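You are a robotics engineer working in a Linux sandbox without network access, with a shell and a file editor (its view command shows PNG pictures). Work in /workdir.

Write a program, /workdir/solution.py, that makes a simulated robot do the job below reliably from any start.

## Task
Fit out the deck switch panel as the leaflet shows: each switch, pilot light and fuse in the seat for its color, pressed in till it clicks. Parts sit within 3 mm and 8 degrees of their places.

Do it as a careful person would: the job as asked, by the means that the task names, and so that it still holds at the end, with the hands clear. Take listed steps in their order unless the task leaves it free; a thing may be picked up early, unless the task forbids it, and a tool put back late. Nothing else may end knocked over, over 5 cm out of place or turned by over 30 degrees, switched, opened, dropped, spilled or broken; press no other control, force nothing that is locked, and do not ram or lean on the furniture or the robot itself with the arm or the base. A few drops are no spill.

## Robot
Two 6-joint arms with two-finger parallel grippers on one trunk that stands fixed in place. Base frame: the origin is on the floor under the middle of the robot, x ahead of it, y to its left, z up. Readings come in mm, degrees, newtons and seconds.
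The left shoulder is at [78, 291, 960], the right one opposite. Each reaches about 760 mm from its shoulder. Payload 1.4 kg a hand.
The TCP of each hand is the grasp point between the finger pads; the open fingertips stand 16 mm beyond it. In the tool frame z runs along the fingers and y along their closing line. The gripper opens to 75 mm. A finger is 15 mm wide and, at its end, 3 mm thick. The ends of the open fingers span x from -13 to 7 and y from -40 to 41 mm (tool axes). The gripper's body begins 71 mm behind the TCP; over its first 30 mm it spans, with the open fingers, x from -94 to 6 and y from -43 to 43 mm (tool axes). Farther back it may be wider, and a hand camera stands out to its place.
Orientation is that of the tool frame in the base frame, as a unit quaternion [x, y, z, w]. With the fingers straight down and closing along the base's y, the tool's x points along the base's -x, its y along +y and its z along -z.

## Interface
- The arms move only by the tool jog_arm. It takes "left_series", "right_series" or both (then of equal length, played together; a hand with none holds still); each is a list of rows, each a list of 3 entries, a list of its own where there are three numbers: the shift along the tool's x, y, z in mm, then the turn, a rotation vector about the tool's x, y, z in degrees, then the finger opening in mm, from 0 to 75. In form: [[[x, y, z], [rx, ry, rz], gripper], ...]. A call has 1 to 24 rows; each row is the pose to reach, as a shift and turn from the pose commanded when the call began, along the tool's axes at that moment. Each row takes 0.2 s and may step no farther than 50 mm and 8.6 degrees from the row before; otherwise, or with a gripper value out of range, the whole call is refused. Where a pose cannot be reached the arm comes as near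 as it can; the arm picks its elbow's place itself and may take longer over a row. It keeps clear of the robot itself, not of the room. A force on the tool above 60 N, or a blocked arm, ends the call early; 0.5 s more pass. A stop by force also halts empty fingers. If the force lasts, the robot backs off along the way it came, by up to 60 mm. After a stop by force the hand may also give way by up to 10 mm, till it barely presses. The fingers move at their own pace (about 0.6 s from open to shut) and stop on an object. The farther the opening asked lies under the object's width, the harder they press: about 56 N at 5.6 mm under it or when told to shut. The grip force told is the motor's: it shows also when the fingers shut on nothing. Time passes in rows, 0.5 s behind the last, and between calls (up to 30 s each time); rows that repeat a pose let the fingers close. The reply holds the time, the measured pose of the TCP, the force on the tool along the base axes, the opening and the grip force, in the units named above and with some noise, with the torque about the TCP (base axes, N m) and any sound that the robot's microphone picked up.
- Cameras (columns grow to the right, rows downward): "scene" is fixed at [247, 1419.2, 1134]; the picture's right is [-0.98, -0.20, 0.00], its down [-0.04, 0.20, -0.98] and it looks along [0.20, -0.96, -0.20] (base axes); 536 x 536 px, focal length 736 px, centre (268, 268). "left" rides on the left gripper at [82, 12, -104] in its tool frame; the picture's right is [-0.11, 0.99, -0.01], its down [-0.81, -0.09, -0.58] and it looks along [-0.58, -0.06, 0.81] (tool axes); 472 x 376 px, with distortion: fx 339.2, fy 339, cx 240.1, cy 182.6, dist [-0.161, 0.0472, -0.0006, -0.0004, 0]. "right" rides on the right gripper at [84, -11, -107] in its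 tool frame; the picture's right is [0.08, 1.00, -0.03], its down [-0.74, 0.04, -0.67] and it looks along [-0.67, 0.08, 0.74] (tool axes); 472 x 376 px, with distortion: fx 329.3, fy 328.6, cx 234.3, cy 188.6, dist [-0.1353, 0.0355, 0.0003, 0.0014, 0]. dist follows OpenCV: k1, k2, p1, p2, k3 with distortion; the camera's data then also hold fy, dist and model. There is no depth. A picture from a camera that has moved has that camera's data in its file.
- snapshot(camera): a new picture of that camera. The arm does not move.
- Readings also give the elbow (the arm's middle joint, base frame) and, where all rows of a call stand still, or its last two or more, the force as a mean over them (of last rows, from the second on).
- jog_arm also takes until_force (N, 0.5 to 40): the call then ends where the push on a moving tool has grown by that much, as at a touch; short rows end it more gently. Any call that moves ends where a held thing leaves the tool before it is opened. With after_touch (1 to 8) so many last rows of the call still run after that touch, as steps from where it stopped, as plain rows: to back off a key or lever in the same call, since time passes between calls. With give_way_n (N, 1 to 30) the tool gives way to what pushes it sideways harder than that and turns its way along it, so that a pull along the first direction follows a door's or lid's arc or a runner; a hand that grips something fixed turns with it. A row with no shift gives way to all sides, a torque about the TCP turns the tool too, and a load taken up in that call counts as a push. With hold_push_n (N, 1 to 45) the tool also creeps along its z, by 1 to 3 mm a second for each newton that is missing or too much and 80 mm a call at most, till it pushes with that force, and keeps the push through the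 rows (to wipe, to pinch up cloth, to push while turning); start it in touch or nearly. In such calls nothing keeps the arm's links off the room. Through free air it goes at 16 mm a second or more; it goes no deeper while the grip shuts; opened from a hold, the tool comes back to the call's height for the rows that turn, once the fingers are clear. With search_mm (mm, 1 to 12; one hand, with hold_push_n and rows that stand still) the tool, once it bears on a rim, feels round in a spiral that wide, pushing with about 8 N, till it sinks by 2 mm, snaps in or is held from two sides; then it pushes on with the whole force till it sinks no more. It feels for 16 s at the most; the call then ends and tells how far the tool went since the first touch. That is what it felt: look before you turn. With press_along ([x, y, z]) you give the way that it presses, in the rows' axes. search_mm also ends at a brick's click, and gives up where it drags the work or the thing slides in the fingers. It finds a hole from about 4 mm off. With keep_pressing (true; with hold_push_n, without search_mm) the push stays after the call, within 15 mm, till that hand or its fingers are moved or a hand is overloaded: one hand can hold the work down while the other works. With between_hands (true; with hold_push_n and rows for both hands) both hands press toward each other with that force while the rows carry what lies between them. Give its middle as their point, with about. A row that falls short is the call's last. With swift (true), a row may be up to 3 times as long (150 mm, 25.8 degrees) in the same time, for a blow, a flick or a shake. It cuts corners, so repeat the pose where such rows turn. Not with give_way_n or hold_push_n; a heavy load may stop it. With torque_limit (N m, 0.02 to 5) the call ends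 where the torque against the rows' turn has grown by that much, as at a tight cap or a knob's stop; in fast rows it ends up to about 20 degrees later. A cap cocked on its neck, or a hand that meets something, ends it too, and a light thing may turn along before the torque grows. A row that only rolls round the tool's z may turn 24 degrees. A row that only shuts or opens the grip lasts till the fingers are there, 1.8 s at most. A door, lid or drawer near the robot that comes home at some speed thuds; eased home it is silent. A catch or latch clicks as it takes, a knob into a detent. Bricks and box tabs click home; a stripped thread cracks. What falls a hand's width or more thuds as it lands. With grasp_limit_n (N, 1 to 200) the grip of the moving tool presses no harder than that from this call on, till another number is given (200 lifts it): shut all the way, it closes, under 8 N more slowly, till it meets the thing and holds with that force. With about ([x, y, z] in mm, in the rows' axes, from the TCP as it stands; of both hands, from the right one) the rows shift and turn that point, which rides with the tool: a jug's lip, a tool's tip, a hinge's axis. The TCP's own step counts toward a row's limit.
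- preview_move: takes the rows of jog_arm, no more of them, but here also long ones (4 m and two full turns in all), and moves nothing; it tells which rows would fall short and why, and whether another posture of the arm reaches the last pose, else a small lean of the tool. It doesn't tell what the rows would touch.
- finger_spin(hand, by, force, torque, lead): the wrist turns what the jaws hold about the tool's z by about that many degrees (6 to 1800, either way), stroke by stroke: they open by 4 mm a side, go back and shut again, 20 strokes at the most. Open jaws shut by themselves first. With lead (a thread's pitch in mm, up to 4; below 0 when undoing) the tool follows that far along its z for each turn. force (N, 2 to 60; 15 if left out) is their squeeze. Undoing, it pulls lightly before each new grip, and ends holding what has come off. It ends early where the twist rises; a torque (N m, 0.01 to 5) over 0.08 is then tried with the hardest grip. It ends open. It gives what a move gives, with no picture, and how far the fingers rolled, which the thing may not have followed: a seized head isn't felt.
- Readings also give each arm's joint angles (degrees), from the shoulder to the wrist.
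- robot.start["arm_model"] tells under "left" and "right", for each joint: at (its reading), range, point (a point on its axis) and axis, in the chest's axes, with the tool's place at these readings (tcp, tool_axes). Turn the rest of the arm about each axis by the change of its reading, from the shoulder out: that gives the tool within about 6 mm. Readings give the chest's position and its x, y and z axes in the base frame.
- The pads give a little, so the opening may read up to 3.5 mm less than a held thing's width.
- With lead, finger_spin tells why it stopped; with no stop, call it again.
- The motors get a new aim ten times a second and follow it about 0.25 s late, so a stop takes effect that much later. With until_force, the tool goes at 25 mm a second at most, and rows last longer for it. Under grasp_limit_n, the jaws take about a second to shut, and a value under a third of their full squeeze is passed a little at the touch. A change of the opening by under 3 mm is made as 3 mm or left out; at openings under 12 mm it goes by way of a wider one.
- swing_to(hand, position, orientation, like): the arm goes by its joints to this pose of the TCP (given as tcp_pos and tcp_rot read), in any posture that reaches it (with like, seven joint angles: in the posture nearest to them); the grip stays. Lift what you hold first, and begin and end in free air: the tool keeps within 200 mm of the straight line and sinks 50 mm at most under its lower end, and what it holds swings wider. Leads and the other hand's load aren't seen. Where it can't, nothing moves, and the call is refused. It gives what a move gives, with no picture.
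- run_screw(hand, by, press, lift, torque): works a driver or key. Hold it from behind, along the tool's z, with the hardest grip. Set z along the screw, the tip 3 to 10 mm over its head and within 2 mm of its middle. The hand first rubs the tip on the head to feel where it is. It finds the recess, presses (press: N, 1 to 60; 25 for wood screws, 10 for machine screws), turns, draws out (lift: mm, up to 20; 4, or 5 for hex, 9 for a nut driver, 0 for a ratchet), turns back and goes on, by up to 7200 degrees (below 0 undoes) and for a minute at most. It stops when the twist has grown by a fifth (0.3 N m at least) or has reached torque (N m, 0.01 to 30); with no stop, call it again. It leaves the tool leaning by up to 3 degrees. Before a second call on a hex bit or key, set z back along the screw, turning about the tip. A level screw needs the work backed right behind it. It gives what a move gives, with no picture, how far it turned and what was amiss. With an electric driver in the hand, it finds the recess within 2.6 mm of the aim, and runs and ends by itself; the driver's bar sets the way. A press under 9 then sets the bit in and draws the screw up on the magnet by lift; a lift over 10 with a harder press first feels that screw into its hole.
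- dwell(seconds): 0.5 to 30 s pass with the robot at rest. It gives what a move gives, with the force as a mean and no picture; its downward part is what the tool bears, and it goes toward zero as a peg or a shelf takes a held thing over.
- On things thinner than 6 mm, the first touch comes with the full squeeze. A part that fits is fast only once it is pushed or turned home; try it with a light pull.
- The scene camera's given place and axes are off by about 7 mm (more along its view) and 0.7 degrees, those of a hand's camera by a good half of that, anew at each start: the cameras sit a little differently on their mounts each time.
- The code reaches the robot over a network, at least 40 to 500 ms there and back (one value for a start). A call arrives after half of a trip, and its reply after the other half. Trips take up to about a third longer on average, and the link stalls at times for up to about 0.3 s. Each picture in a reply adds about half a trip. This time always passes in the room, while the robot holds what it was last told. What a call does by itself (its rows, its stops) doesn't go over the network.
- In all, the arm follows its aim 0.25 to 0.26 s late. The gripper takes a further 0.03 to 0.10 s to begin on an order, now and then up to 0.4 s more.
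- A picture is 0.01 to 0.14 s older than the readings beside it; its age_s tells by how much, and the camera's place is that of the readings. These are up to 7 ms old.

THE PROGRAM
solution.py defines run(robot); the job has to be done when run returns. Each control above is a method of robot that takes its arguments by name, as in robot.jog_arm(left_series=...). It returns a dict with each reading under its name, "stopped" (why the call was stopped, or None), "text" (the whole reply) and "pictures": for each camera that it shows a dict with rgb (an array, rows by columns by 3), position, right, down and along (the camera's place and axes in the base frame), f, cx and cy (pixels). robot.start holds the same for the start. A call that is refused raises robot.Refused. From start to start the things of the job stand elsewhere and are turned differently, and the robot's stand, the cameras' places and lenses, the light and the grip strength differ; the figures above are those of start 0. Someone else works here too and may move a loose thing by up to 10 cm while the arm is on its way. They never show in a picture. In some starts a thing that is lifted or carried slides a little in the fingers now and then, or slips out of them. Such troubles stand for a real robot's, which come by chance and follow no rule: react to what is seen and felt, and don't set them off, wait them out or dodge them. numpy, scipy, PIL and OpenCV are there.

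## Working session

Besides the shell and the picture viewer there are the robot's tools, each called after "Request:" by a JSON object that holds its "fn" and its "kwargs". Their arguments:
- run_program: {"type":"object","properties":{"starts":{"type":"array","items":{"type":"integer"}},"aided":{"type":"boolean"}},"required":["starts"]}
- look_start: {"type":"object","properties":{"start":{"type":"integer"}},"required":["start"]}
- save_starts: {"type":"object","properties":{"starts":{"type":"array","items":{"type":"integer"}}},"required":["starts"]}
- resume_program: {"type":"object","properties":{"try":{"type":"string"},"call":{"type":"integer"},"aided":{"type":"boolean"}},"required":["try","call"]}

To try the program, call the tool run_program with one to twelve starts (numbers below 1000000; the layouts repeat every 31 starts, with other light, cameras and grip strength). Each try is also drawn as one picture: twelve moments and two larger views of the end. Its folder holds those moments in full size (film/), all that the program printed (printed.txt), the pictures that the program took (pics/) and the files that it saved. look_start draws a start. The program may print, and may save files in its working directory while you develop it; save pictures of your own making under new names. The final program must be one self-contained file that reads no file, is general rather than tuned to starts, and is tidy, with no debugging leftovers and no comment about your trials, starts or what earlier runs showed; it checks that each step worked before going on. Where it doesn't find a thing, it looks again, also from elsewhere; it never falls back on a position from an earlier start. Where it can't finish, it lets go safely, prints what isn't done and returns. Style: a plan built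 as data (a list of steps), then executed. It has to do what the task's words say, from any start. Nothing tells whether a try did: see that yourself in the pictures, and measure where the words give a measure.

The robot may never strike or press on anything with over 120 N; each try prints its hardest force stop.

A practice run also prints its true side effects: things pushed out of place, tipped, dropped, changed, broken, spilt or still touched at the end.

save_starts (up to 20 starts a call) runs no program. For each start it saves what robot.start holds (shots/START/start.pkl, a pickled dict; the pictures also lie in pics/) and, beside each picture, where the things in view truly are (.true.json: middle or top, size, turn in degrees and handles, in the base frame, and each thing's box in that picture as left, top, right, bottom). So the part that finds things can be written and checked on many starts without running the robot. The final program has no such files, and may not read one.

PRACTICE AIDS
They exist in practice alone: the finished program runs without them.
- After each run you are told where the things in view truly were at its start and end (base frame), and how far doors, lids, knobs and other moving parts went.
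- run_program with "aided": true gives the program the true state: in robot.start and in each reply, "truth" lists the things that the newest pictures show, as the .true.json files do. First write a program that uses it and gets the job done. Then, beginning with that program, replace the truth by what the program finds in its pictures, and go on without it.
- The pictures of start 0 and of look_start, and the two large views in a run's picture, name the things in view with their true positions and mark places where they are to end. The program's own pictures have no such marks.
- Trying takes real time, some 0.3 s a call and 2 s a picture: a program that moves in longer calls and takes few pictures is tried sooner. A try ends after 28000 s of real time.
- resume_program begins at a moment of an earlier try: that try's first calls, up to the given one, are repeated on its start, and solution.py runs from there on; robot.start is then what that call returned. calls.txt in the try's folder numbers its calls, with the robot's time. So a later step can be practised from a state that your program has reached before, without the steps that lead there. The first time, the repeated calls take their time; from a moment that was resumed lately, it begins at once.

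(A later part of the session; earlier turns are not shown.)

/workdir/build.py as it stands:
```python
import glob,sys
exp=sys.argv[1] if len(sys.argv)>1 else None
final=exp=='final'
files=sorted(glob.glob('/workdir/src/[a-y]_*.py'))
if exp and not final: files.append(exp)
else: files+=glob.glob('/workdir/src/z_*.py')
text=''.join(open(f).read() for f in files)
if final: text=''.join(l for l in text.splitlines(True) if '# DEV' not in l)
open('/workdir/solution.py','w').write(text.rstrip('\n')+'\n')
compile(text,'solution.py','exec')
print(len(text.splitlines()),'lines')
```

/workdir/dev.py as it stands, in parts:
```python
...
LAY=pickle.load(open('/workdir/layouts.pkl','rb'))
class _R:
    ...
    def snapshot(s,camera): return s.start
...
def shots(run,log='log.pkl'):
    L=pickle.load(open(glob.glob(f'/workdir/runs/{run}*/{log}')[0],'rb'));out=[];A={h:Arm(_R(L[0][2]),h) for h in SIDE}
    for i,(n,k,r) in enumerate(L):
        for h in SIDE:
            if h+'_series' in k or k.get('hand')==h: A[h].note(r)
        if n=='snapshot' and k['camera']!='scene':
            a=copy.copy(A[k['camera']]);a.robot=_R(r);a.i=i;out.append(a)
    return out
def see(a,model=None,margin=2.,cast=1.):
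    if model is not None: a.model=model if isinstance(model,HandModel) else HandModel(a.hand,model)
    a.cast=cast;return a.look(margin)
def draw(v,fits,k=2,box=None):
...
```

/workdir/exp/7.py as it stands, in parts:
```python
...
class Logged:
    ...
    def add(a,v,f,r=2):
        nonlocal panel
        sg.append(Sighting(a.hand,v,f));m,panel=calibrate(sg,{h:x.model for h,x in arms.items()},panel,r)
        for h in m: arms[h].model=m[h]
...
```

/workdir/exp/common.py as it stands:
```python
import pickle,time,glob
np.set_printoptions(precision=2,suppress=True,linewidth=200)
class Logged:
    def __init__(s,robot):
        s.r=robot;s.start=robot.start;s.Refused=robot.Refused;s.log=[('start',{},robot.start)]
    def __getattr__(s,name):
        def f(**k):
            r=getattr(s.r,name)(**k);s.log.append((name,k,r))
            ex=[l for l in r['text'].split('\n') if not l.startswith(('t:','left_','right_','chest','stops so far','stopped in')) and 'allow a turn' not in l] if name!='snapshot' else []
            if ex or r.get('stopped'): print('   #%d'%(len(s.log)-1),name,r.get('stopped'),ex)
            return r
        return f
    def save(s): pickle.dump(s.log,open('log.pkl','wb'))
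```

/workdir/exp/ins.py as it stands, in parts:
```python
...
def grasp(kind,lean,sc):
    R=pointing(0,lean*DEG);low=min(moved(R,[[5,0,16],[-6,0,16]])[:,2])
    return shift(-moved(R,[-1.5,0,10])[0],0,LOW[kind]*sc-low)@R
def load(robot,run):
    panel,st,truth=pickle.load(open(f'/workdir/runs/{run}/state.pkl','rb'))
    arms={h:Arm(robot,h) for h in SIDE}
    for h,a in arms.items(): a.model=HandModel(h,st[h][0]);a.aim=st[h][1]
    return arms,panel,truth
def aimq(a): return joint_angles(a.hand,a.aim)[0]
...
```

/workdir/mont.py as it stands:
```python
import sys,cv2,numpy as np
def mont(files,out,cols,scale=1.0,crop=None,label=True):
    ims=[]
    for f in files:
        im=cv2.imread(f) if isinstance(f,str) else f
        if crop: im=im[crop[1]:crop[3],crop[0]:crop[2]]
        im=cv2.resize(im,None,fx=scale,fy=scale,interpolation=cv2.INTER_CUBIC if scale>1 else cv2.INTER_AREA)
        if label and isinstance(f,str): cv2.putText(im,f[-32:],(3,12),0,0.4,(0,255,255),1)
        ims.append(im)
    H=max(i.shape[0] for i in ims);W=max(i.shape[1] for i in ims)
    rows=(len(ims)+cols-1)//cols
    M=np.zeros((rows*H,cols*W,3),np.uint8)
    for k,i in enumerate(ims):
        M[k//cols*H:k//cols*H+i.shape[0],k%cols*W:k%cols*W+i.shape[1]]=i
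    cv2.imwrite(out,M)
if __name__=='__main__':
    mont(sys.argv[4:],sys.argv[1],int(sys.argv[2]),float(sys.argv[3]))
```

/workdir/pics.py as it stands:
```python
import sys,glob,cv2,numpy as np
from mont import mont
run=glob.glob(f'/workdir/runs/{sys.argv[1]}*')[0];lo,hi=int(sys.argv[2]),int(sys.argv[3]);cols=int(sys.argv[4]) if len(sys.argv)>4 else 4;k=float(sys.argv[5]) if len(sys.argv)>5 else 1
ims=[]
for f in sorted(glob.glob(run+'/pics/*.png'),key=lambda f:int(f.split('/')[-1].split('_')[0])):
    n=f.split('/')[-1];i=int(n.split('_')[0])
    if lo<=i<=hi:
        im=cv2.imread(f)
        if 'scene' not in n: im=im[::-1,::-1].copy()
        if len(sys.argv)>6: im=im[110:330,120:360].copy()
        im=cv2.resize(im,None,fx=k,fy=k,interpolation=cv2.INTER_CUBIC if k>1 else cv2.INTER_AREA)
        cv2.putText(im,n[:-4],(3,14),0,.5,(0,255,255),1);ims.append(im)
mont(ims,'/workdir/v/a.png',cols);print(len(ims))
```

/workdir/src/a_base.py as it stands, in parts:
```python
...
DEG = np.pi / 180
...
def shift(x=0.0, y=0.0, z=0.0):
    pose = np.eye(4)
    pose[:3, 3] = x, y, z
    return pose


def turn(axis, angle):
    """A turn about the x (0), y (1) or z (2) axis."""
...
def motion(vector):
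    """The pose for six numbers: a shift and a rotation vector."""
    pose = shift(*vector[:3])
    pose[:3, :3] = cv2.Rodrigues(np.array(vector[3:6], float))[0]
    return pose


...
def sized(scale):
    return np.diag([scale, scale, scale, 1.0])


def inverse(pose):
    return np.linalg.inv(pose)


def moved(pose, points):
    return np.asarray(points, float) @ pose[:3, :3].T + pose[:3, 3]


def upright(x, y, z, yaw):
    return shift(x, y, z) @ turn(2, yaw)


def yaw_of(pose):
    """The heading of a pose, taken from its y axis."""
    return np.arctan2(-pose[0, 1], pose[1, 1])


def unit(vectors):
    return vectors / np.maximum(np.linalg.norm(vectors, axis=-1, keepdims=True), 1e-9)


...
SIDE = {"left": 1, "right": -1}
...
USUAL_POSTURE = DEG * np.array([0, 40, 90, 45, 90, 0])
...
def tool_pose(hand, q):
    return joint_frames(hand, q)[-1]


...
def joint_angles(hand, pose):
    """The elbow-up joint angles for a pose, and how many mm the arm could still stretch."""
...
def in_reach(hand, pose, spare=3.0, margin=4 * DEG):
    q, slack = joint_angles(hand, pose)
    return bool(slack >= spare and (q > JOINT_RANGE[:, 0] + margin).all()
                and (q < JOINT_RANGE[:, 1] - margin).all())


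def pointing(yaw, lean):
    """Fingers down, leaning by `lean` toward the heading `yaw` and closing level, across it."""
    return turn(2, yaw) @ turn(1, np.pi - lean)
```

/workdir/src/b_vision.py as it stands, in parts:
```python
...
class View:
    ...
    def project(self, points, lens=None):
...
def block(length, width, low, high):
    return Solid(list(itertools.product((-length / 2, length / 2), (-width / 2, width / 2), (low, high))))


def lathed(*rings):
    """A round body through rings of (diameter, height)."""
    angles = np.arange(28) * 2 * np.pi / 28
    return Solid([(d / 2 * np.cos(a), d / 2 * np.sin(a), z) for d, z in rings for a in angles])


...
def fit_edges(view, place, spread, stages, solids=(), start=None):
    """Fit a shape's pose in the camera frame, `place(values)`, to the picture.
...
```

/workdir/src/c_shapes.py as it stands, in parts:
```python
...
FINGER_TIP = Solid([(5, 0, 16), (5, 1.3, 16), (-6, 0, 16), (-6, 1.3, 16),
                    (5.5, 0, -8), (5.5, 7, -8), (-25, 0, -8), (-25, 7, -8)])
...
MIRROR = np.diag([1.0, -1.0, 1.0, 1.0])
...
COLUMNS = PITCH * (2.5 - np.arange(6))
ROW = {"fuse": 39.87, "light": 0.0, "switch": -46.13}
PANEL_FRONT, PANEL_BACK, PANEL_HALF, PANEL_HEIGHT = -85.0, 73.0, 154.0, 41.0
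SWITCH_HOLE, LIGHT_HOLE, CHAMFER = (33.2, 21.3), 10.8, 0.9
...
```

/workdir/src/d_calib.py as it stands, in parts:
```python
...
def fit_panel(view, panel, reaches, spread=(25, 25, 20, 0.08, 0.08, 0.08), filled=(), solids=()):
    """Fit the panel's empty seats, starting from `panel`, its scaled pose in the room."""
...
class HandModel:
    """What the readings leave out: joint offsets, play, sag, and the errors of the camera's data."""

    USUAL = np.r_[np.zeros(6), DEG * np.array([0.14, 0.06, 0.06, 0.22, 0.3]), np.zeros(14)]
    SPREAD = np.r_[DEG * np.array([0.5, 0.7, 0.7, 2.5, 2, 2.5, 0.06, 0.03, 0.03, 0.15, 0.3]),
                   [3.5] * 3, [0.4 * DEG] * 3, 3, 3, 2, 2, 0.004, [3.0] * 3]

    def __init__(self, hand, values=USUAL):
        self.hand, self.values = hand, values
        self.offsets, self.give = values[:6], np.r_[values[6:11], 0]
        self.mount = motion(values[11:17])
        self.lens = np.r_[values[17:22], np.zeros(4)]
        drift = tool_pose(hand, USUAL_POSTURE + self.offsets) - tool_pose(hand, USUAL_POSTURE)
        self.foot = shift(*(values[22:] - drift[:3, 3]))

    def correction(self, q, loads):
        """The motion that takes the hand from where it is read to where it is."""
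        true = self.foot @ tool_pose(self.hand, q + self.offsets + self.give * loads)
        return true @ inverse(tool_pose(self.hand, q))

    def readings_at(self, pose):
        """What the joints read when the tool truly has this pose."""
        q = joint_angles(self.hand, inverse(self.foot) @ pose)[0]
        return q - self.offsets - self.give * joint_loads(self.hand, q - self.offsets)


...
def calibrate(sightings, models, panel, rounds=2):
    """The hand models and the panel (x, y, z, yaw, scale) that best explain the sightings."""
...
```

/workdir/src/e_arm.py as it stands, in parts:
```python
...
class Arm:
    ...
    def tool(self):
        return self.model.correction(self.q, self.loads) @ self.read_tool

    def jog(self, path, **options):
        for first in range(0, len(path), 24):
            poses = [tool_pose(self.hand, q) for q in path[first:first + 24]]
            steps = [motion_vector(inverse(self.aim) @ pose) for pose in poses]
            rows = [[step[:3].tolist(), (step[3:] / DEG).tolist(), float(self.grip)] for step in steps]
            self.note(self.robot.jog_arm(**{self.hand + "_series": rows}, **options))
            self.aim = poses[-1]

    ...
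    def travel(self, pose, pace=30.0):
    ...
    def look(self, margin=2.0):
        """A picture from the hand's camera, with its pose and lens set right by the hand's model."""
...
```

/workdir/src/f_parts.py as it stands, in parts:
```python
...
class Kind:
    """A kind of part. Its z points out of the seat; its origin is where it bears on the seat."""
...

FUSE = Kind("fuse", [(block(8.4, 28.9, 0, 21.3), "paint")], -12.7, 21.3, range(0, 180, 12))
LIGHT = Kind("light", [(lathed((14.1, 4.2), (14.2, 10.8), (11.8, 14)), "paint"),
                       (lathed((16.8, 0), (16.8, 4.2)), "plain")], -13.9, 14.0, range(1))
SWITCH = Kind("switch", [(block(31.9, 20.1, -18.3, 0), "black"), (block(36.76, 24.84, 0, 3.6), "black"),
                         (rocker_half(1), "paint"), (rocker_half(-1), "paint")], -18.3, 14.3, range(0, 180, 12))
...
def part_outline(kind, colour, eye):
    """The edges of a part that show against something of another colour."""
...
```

View /workdir/runs/014_start5/film.png

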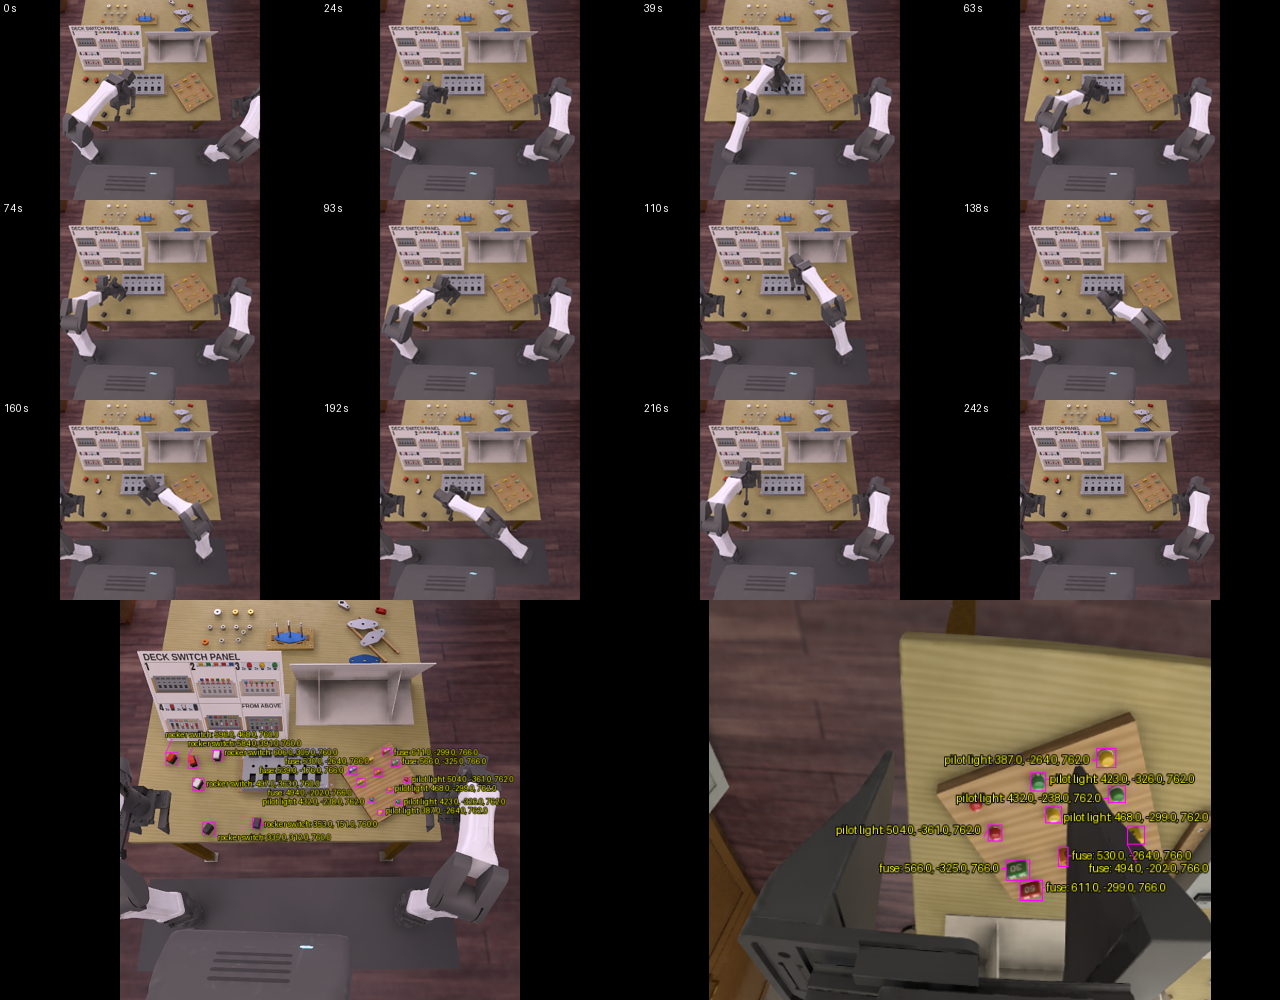

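```bash
cd /workdir && cat > exp/m8.py <<'E'
def run(robot):
    robot=Logged(robot)
    try:
        arms,panel,truth=load(robot,'014_start5');l,r=arms['left'],arms['right']
        r.travel(shift(400,-170,1040)@pointing(80*DEG,55*DEG))
        for yaw,lean in((0,0),(-90,0),(0,45),(-45,0),(60,0)):
            T=shift(420+100*(lean>0),130,920)@pointing(yaw*DEG,lean*DEG);assert in_reach('left',T,10)
            l.travel(T);l.jog([aimq(l)]*2);r.look();robot.snapshot(camera='scene')
    finally:
        robot.save()
E
cat exp/common.py exp/cal.py exp/ins.py exp/m8.py > exp/8.py; python build.py exp/8.py; python - <<'E'
exec(open('dev.py').read())
print(joint_angles('right',shift(400,-170,1040)@pointing(80*DEG,55*DEG))[0]/DEG)
for s in(5,8):
  panel,st,_=pickle.load(open(f'runs/014_start{s}/state.pkl','rb'))
  for a in shots(f'014_start{s}'):
    if (s,a.i) in((5,28),(5,30),(5,32),(8,43)):
      v=see(a,st[a.hand][0]);P=inverse(upright(*panel[:4]));print(a.i,(P@v.pose)[:3,3],(P@v.tool)[:3,3],np.arccos(-v.tool[2,2])/DEG,yaw_of(v.tool)/DEG,v.tool[2,:3])
E
```

```text
931 lines
[  3.68   5.69  93.78  61.87  37.26 -67.01]
28 [-113.85  126.1    55.96] [-108.94   -7.72   24.57] 44.70408493452722 -73.12351016918963 [-0.49 -0.51 -0.71]
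30 [-198.75   99.2    46.31] [-109.43   -0.93   16.28] 41.44381943306409 -38.080103728529394 [-0.59 -0.3  -0.75]
32 [-205.98  -41.85   89.96] [-89.1  -25.68  19.47] 24.400040540349494 9.182690566564691 [-0.38  0.16 -0.91]
43 [-117.11  167.49   57.28] [-54.49  49.5   27.31] 40.88956099196354 -48.59837278364886 [-0.6  -0.26 -0.76]
```

Request:
{"fn": "resume_program", "kwargs": {"try": "014_start5", "call": 117}}

```text
start 5: the program ran to its end; ended at 281 s after 24 calls; force stops 0; side effects: none; picture: runs/020_start5/film.png
truly, at the start (base frame, mm): rocker switch middle [335.0, 312.0, 760.0], turned 57.0 degrees; pilot light middle [423.0, -326.0, 762.0], turned -153.0 degrees; fuse middle [539.0, -176.0, 766.0], turned -60.0 degrees; rocker switch middle [353.0, 151.0, 760.0], turned 80.0 degrees; pilot light middle [387.0, -264.0, 762.0], turned 177.0 degrees; fuse middle [611.0, -299.0, 766.0], turned 120.0 degrees; rocker switch middle [497.0, 363.0, 760.0], turned -115.0 degrees; pilot light middle [432.0, -238.0, 762.0], turned 0.0 degrees; fuse middle [530.0, -264.0, 766.0], turned -60.0 degrees; rocker switch middle [584.0, 391.0, 760.0], turned -68.0 degrees; pilot light middle [504.0, -361.0, 762.0], turned -34.0 degrees; fuse middle [566.0, -325.0, 766.0], turned 120.0 degrees; pilot light middle [468.0, -299.0, 762.0], turned -17.0 degrees; fuse middle [494.0, -202.0, 766.0], turned 120.0 degrees; rocker switch middle [596.0, 468.0, 760.0], turned -117.0 degrees; pilot light middle [458.0, -387.0, 762.0], turned -22.0 degrees
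truly, at the end (base frame, mm): rocker switch middle [335.0, 312.0, 760.0], turned 57.0 degrees; pilot light middle [423.0, -326.0, 762.0], turned -153.0 degrees; fuse middle [539.0, -176.0, 766.0], turned -60.0 degrees; rocker switch middle [353.0, 151.0, 760.0], turned 80.0 degrees; pilot light middle [387.0, -264.0, 762.0], turned 177.0 degrees; rocker switch middle [497.0, 363.0, 760.0], turned -115.0 degrees; pilot light middle [432.0, -238.0, 762.0], turned 0.0 degrees; rocker switch middle [584.0, 391.0, 760.0], turned -68.0 degrees; pilot light middle [504.0, -361.0, 762.0], turned -34.0 degrees; rocker switch middle [606.0, 305.0, 760.0], turned -95.0 degrees; pilot light middle [468.0, -299.0, 762.0], turned -17.0 degrees; rocker switch middle [596.0, 468.0, 760.0], turned -117.0 degrees; pilot light middle [458.0, -387.0, 762.0], turned -22.0 degrees; parts block middle [499.0, -282.0, 753.0], turned -60.0 degrees; switch panel leaflet middle [773.0, 275.0, 884.0], turned -90.0 degrees
```

```bash
cd /workdir && python pics.py 020 0 1000 4 .8
```

```text
10
```

View /workdir/v/a.png

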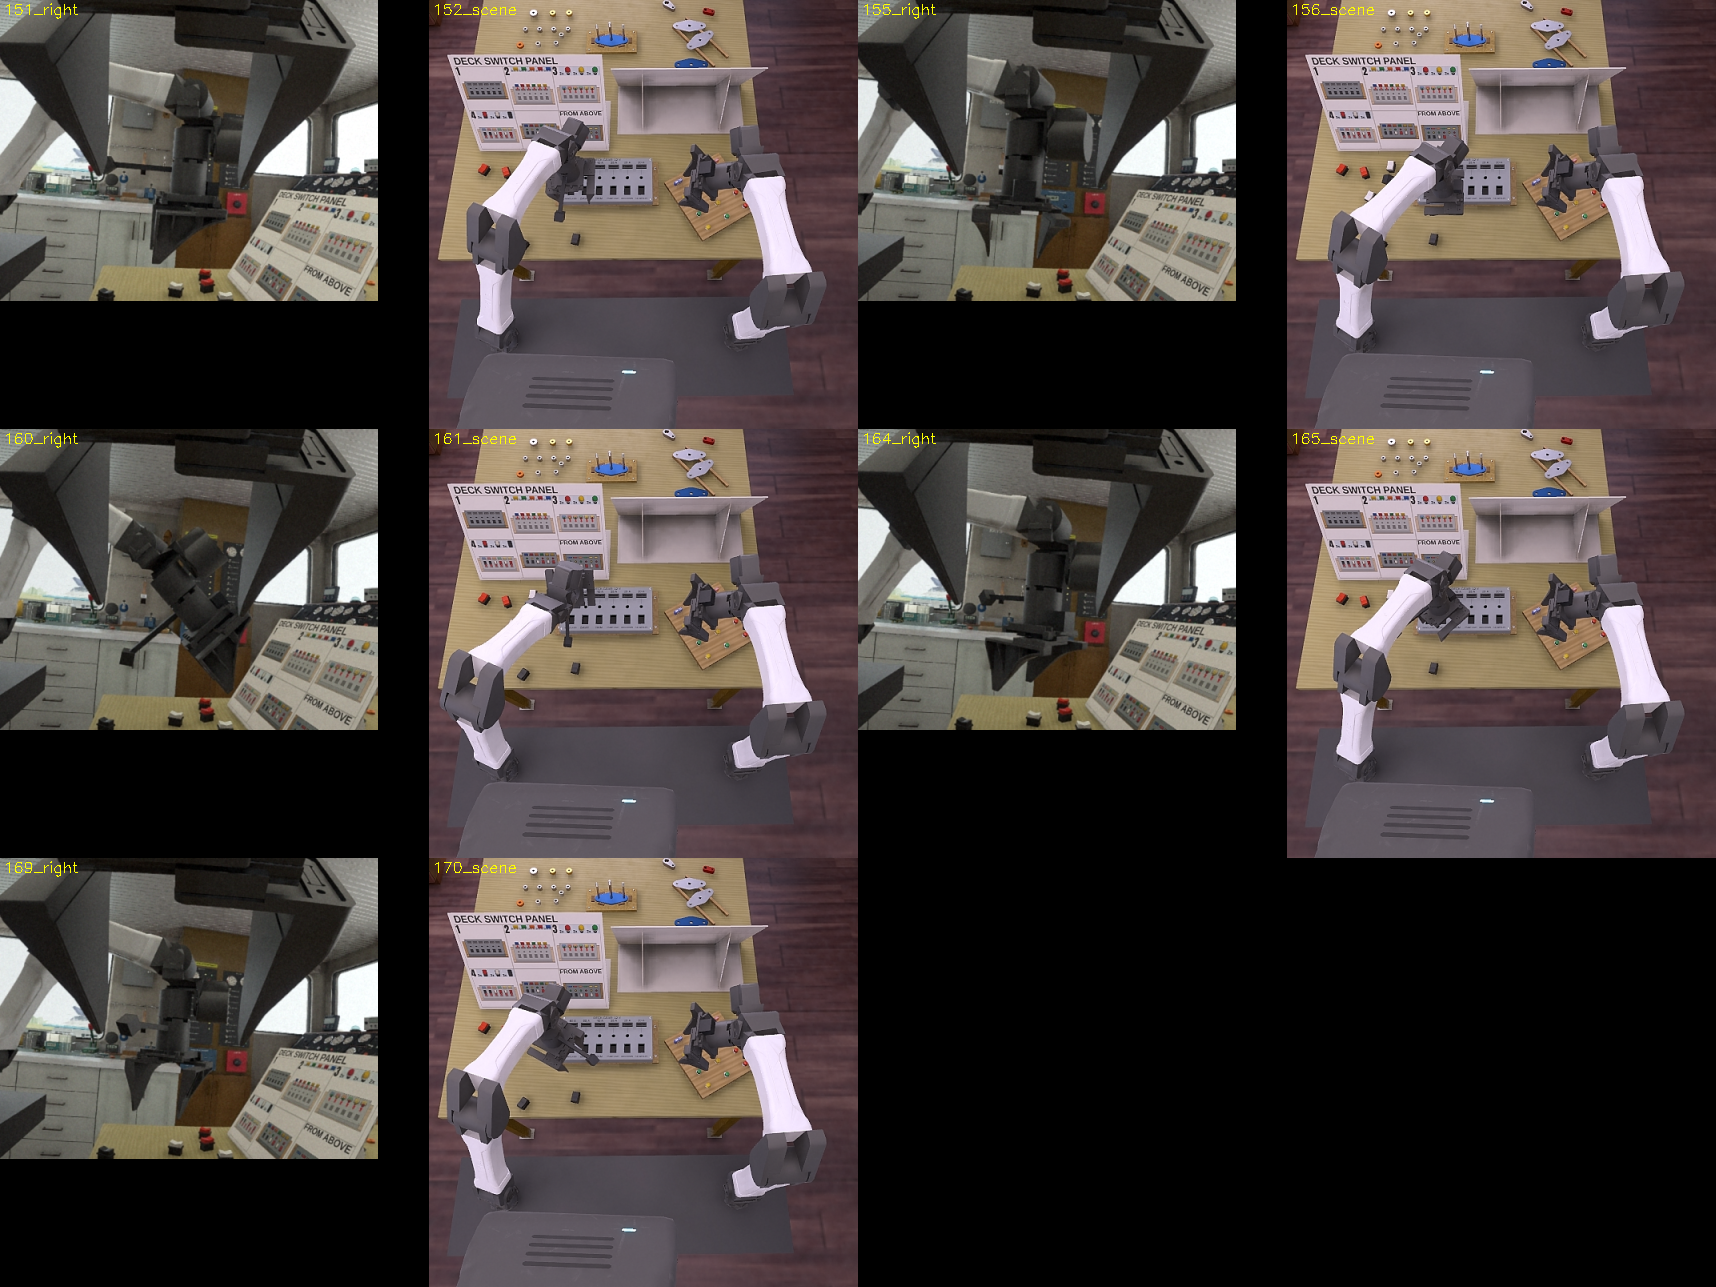

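```bash
cd /workdir && cat > t26.py <<'E'
exec(open('dev.py').read())
panel,st,_=pickle.load(open('runs/014_start5/state.pkl','rb'));sc=panel[4]
V=[]
sol=[(lathed((20,0),(20,30)),shift(8,COLUMNS[5]+5)),(block(12,32,0,32),shift(ROW['fuse'],COLUMNS[5])),(block(40,28,0,26),shift(ROW['switch'],COLUMNS[2]))]
for a in shots('018'):
    v=see(a,st[a.hand][0]);P=upright(*panel[:4])@sized(sc)@shift(0,-7,2);B=inverse(v.pose)@P
    f=fit_panel(v,P,(10,6,4,2,2),(5,5,5,.02,.02,.02),[('fuse',5),('switch',2)],[(s,B@T,1) for s,T in sol]);V.append((v,f.pose))
def light(p):
    x,y,D,h1,Dt,h2,hb,Ds,Dc,hc,foot,top=p
    return shift(x,y,foot),Kind('light',[(lathed((D,hb),(D,h1),((D+Dt)/2+.7,(h1+top)/2+h2),(Dt,top)),'paint'),(lathed((16.8,0),(16.8,hb)),'plain'),(lathed((Ds,0),(Ds,hc-foot),(Dc,-foot)),'black')],0,0,0)
def fuse(p):
    x,y,z,w,L,H,yaw=p
    return upright(x,y,z,yaw/20),Kind('fuse',[(block(w,L,0,H),'paint')],0,0,0)
ims=[]
for mk,c,p,sig,hide in((light,'red',[8,COLUMNS[5]+5,14.2,10,10.5,.4,3,9.6,7.5,1.2,13.9,14],[3,3,1,1,1,.01,1,1,1,.3,1,1],[]),(fuse,'yellow',[ROW['fuse'],COLUMNS[5],10,8.4,28.9,21.3,0],[2,2,3,1,1,1,1],sol[:1])):
    p=np.array(p,float);p0=p.copy();sig=np.array(sig,float)
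    for reach in(5,3,2,2,2,2):
        A=np.diag(sig**-2);b=A@(p0-p);X,K=mk(p);Ks=[mk(p+e*1e-3) for e in np.eye(len(p))];F=[]
        for v,P in V:
            f=fit_edges(v,lambda val:P@X@shift(val[0]),[1e-4],[(lambda eye:part_outline(K,c,eye),v.light,reach,.5)],[(s,P@T,1) for s,T in hide]);F.append(f)
            if f.points is None: continue
            rows,found,good,miss=f.debug;eye=inverse(f.pose)[:3,3];px=v.project(moved(f.pose,rows[:,:3]));n=unit(found-px)*np.sign(miss)[:,None];J=[]
            for X2,k in Ks:
                r=part_outline(k,c,eye)[:,:3];j=np.linalg.norm(rows[:,None,:3]-r,axis=2).argmin(1);d=r[j]-rows[:,:3];d[np.linalg.norm(d,axis=1)>.01]=0
                J.append(((v.project(moved(P@X2,rows[:,:3]+d))-px)*n).sum(1)*1e3)
            J=np.array(J).T;w=4/(1+(miss/(reach/3))**2)**2;A=A+J.T@(J*w[:,None]);b=b+J.T@(w*miss)
        p=p+np.linalg.solve(A,b)
    print(p,'\n',np.sqrt(np.diag(inverse(A))),[round(f.share,2) for f in F])
    for i in(0,2,5,6,8,9): v,P=V[i];ims.append(draw(v,[F[i]],4,(*v.project(moved(F[i].pose,[0,0,10*(c!='red')])),75,90)))
mont(ims,'v/a.png',6,.85)
E
python t26.py
```

```text
[   7.89 -113.02   14.96   10.32   11.11    0.4     3.37    9.96    7.82    1.16   14.06   13.46] 
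 [0.03 0.02 0.05 0.51 0.32 0.01 0.5  0.05 0.11 0.07 0.5  0.5 ] [0.93, 0.96, 0.97, 0.99, 0.97, 0.96, 0.99, 0.99, 0.96, 0.9, 0.96]
[  40.09 -117.77    9.92    8.7    28.79   20.86   -0.15] 
 [0.11 0.03 0.09 0.16 0.06 0.1  0.11] [0.67, 0.93, 0.96, 0.98, 0.95, 0.98, 0.95, 1.0, 0.6, 0.52, 0.42]
```

View /workdir/v/a.png

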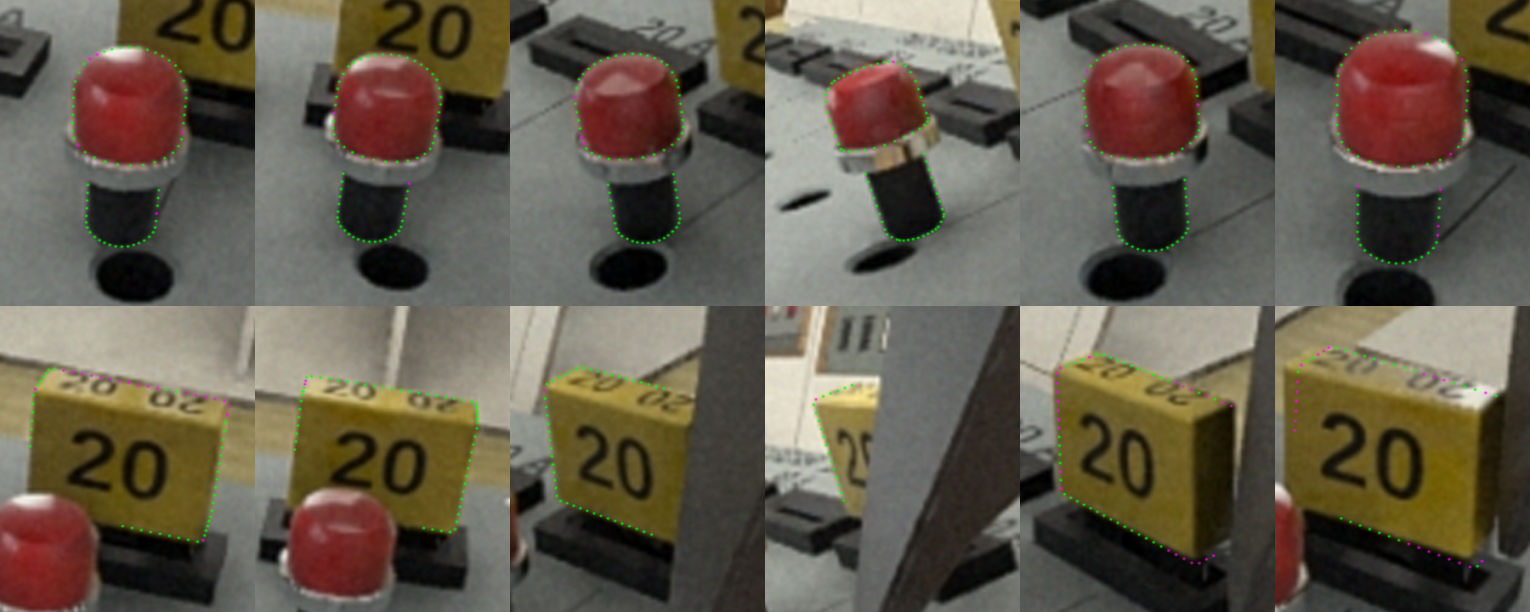

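```bash
cd /workdir && python - <<'E'
s=open('src/f_parts.py').read()
a=s.index('FUSE = Kind');b=s.index('SWITCH = Kind')
s=s[:a]+'''FUSE = Kind("fuse", [(block(8.7, 28.8, 0, 21.0), "paint")], -13.0, 21.0, range(0, 180, 12))
LIGHT = Kind("light", [(lathed((15, 3.4), (15, 10.4), (13.7, 12.35), (11.1, 13.5)), "paint"),
                       (lathed((16.8, 0), (16.8, 3.4)), "plain"),
                       (lathed((10, 0), (10, -12.8), (7.8, -14)), "black")], -14.0, 13.5, range(1))
'''+s[b:]
open('src/f_parts.py','w').write(s)
s=open('src/d_calib.py').read()
a=s.index('    USUAL = np.r_');b=s.index('    def correction')
s=s[:a]+'''    USUAL = np.r_[np.zeros(6), DEG * np.array([0.13, 0.055, 0.055, 0.25, 0.45]), np.zeros(15), -0.9 * DEG]
    SPREAD = np.r_[DEG * np.array([0.4, 0.5, 0.6, 2.5, 2, 2.5, 0.05, 0.02, 0.02, 0.12, 0.2]),
                   [3.5] * 3, [0.4 * DEG] * 3, 3, 3, 2, 2, 0.004, [3.0] * 3, 0.25 * DEG, 0.4 * DEG]

    def __init__(self, hand, values=USUAL):
        self.hand, self.values = hand, values
        self.offsets, self.give = values[:6], np.r_[values[6:11], 0]
        self.mount = motion(values[11:17])
        self.lens = np.r_[values[17:22], np.zeros(4)]
        read, true = (tool_pose(hand, USUAL_POSTURE + offsets)[:3, 3] for offsets in (0, self.offsets))
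        self.foot = shift(*read) @ motion(np.r_[values[22:], 0]) @ shift(*-true)

'''+s[b:]
open('src/d_calib.py','w').write(s)
s=open('src/c_shapes.py').read()
s=s.replace("154.0, 41.0","154.0, 45.0")
open('src/c_shapes.py','w').write(s)
E
cat > t27.py <<'E'
exec(open('dev.py').read())
SG=pickle.load(open('sg2.pkl','rb'));ims=[];ST={}
def fit_fingers(view,opening):
    def outline(eye):
        rows=[]
        for finger in (shift(y=opening/2),MIRROR@shift(y=opening/2)):
            r=FINGER_TIP.outline(moved(inverse(finger),eye),.7);r=r[r[:,2]>-4]
            rows.append(np.c_[moved(finger,r[:,:3]),r[:,3:6]@finger[:3,:3],r[:,6:]@finger[:3,:3]])
        return np.vstack(rows)
    start=inverse(view.pose)@view.tool;view.hand_solids=[]
    return fit_edges(view,lambda v:start@shift(*v),[3,3,3],[(outline,view.soft,r,.03) for r in(10,6,4)]+[(outline,view.gray,2,1.5)]*2)
for s,(sg,panel,st) in SG.items():
    sg=[x for x in sg if (s,x.i,x.hand) not in((5,30,'left'),(5,32,'left'),(8,43,'left'))]
    m,p=calibrate(sg,{h:HandModel(h) for h in SIDE},panel,7);print(s,p,LAY[s]['zt']+45*p[4]);ST[s]=(p,{h:(m[h].values,st[h][1]) for h in SIDE},None)
    pickle.dump(ST[s],open(f'runs/014_start{s}/state.pkl','wb'))
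    for h in SIDE:
        F=[]
        for a in shots(f'014_start{s}')[:38]:
            if a.hand==h: v=see(a,m[h]);f=fit_fingers(v,a.opening);F.append(np.r_[f.values,f.share])
        print('  ',m[h].values[11:14],np.median(F,0),np.std(F,0),a.opening)
        for y in(37,-37): ims.append(draw(v,[f],4,(*v.project(moved(f.pose,[0,y,6])),45,75)))
mont(ims,'v/a.png',6)
E
python t27.py
```

```text
5 [547.74  56.9  783.82   0.     0.95] 786.8545565932986
   [-1.46  4.09 -3.98] [ 1.01  0.13 -1.04  0.72] [0.29 0.2  0.32 0.06] 75.0
   [-2.8   0.05 -5.8 ] [ 0.81 -0.25 -0.37  0.76] [0.24 0.16 0.62 0.07] 75.0
2 [564.89 103.26 784.8    0.08   0.97] 789.5439181758308
   [-2.01  1.8  -1.04] [0.75 0.2  0.02 0.82] [0.27 0.17 0.43 0.09] 75.1
   [-4.93  1.39 -4.97] [ 0.55 -0.36 -0.08  0.75] [0.21 0.16 0.41 0.07] 75.1
8 [560.13 113.26 774.88   0.07   0.98] 778.8866369855053
   [-0.03  2.67 -1.2 ] [1.44 0.15 0.45 0.74] [0.23 0.12 0.32 0.06] 74.9
   [-1.39  1.86 -8.  ] [ 0.19 -0.41 -1.96  0.73] [0.31 0.3  0.66 0.09] 74.9
```

View /workdir/v/a.png

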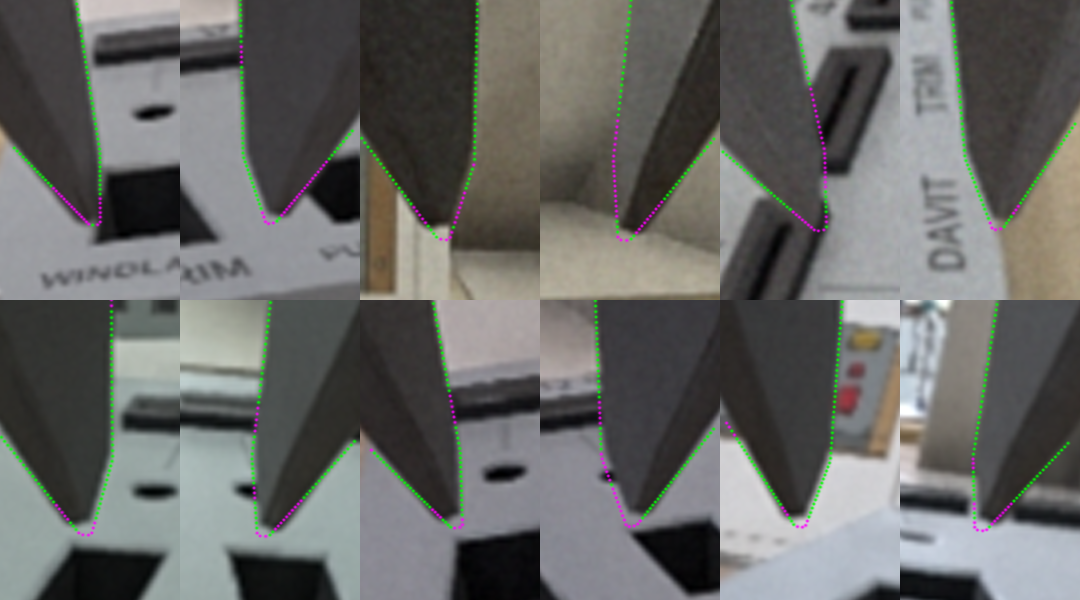

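```bash
cd /workdir && cat > t28.py <<'E'
exec(open('dev.py').read())
print(LAY[5].keys(),len(LAY))
im=np.full((760,1300,3),255,np.uint8)
def px(x,y): return (int(650-y),int(980-x))
for d in sorted(glob.glob('shots/*')):
    seen=set()
    for f in glob.glob(d+'/**/*.true.json',recursive=True):
        j=json.load(open(f));j=j if isinstance(j,list) else j.get('things',j)
        for t in j:
            c=t.get('centre') or t.get('middle') or t.get('top');n=t['name']
            col={'fuse':(0,140,255),'pilot light':(0,180,0),'rocker switch':(0,0,0)}.get(n)
            if col: cv2.circle(im,px(*c[:2]),3,col,-1)
            elif 'leaflet' in n or 'panel' in n:
                T=upright(*c,t['yaw']*DEG);a,b=np.array(t['size'][:2])/2
                cv2.polylines(im,[np.array([px(*p[:2]) for p in moved(T,[[a,b,0],[a,-b,0],[-a,-b,0],[-a,b,0]])])],True,(255,0,0) if 'panel' in n else (200,0,200),1)
                if d.endswith(('/5','/2')) and n not in seen: print(t);seen.add(n)
            else: cv2.circle(im,px(*c[:2]),2,(160,160,160),-1)
for x in range(300,1000,100): cv2.putText(im,str(x),px(x,645),0,.4,0);cv2.line(im,px(x,620),px(x,-650),(220,220,220))
for y in range(-600,601,100): cv2.putText(im,str(y),px(230,y),0,.4,0);cv2.line(im,px(240,y),px(980,y),(220,220,220))
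cv2.imwrite('v/a.png',im)
E
python t28.py
```

```text
dict_keys(['panel', 'sc', 'zt', 'F', 'L', 'S', 'a']) 31
```

View /workdir/v/a.png

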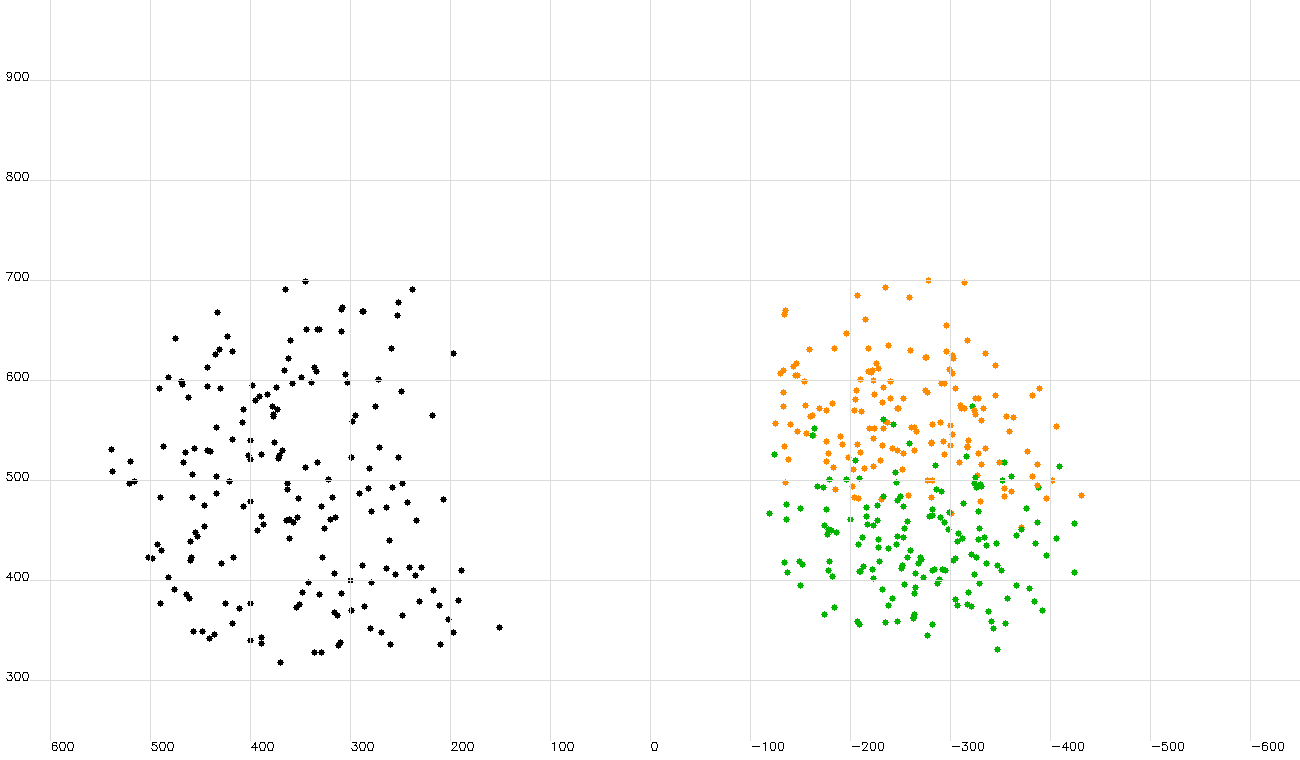

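```bash
cd /workdir && cat > t29.py <<'E'
exec(open('dev.py').read());exec(open('exp/ins.py').read())
print(LAY[5])
def ml(h,kind,X,sc,turns):
    for l in range(0,70,2):
        if any(in_reach(h,shift(z=20)@X@turn(2,t*DEG)@grasp(kind,l,sc),11) for t in turns): return l
    return 99
for s,L in LAY.items():
    sc=L['sc'];z=L['zt']+18.3*sc
    S=[(ml('left','switch',upright(p[0],p[1],z,(p[2]+90)*DEG),sc,(0,180)),ml('left','switch',upright(p[0],p[1],z,(p[2]+90)*DEG),sc,(90,270))) for p in L['S']]
    F=[ml('right','fuse',upright(p[0],p[1],z,(p[2]+90)*DEG if len(p)>2 else L['a']),sc,(0,180)) for p in L['F']]
    print(s,[x for x in S if x[0]>36],max(F))
E
python t29.py
```

```text
{'panel': (np.float64(540.0), np.float64(58.0), 0), 'sc': np.float64(1.0112359550561798), 'zt': 744.0, 'F': array([[ 565.26, -325.43],
       [ 529.63, -263.71],
       [ 493.99, -201.99],
       [ 611.01, -299.01],
       [ 575.37, -237.29],
       [ 539.74, -175.57]]), 'L': array([[ 458.25, -387.41],
       [ 422.62, -325.7 ],
       [ 386.99, -263.99],
       [ 504.  , -361.  ],
       [ 468.37, -299.29],
       [ 432.74, -237.57]]), 'S': array([[335., 312., -33.],
       [353., 151., -10.],
       [497., 363., -25.],
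       [584., 391.,  22.],
       [606., 305.,  -5.],
       [596., 468., -27.]]), 'a': np.float64(29.999999999999996)}
0 [] 12
1 [] 16
2 [] 18
3 [(99, 28)] 0
4 [(99, 32), (46, 22), (99, 22)] 22
5 [(99, 18)] 99
6 [] 99
7 [(99, 18)] 0
8 [] 50
9 [(54, 36), (99, 14)] 14
10 [(99, 24), (99, 22)] 0
11 [(99, 26)] 99
12 [(99, 24)] 99
13 [(99, 34)] 99
14 [(99, 16)] 24
15 [(99, 24), (99, 28)] 28
16 [(99, 16)] 12
17 [] 22
18 [] 8
19 [(99, 42), (99, 40)] 20
20 [(99, 20)] 22
21 [(99, 28)] 99
22 [(99, 32)] 52
23 [(99, 28), (99, 34)] 10
24 [] 42
25 [(99, 32), (99, 16)] 6
26 [(99, 28), (38, 30), (99, 14)] 20
27 [(99, 38), (99, 34)] 2
28 [] 32
29 [(99, 26)] 24
30 [] 24
```

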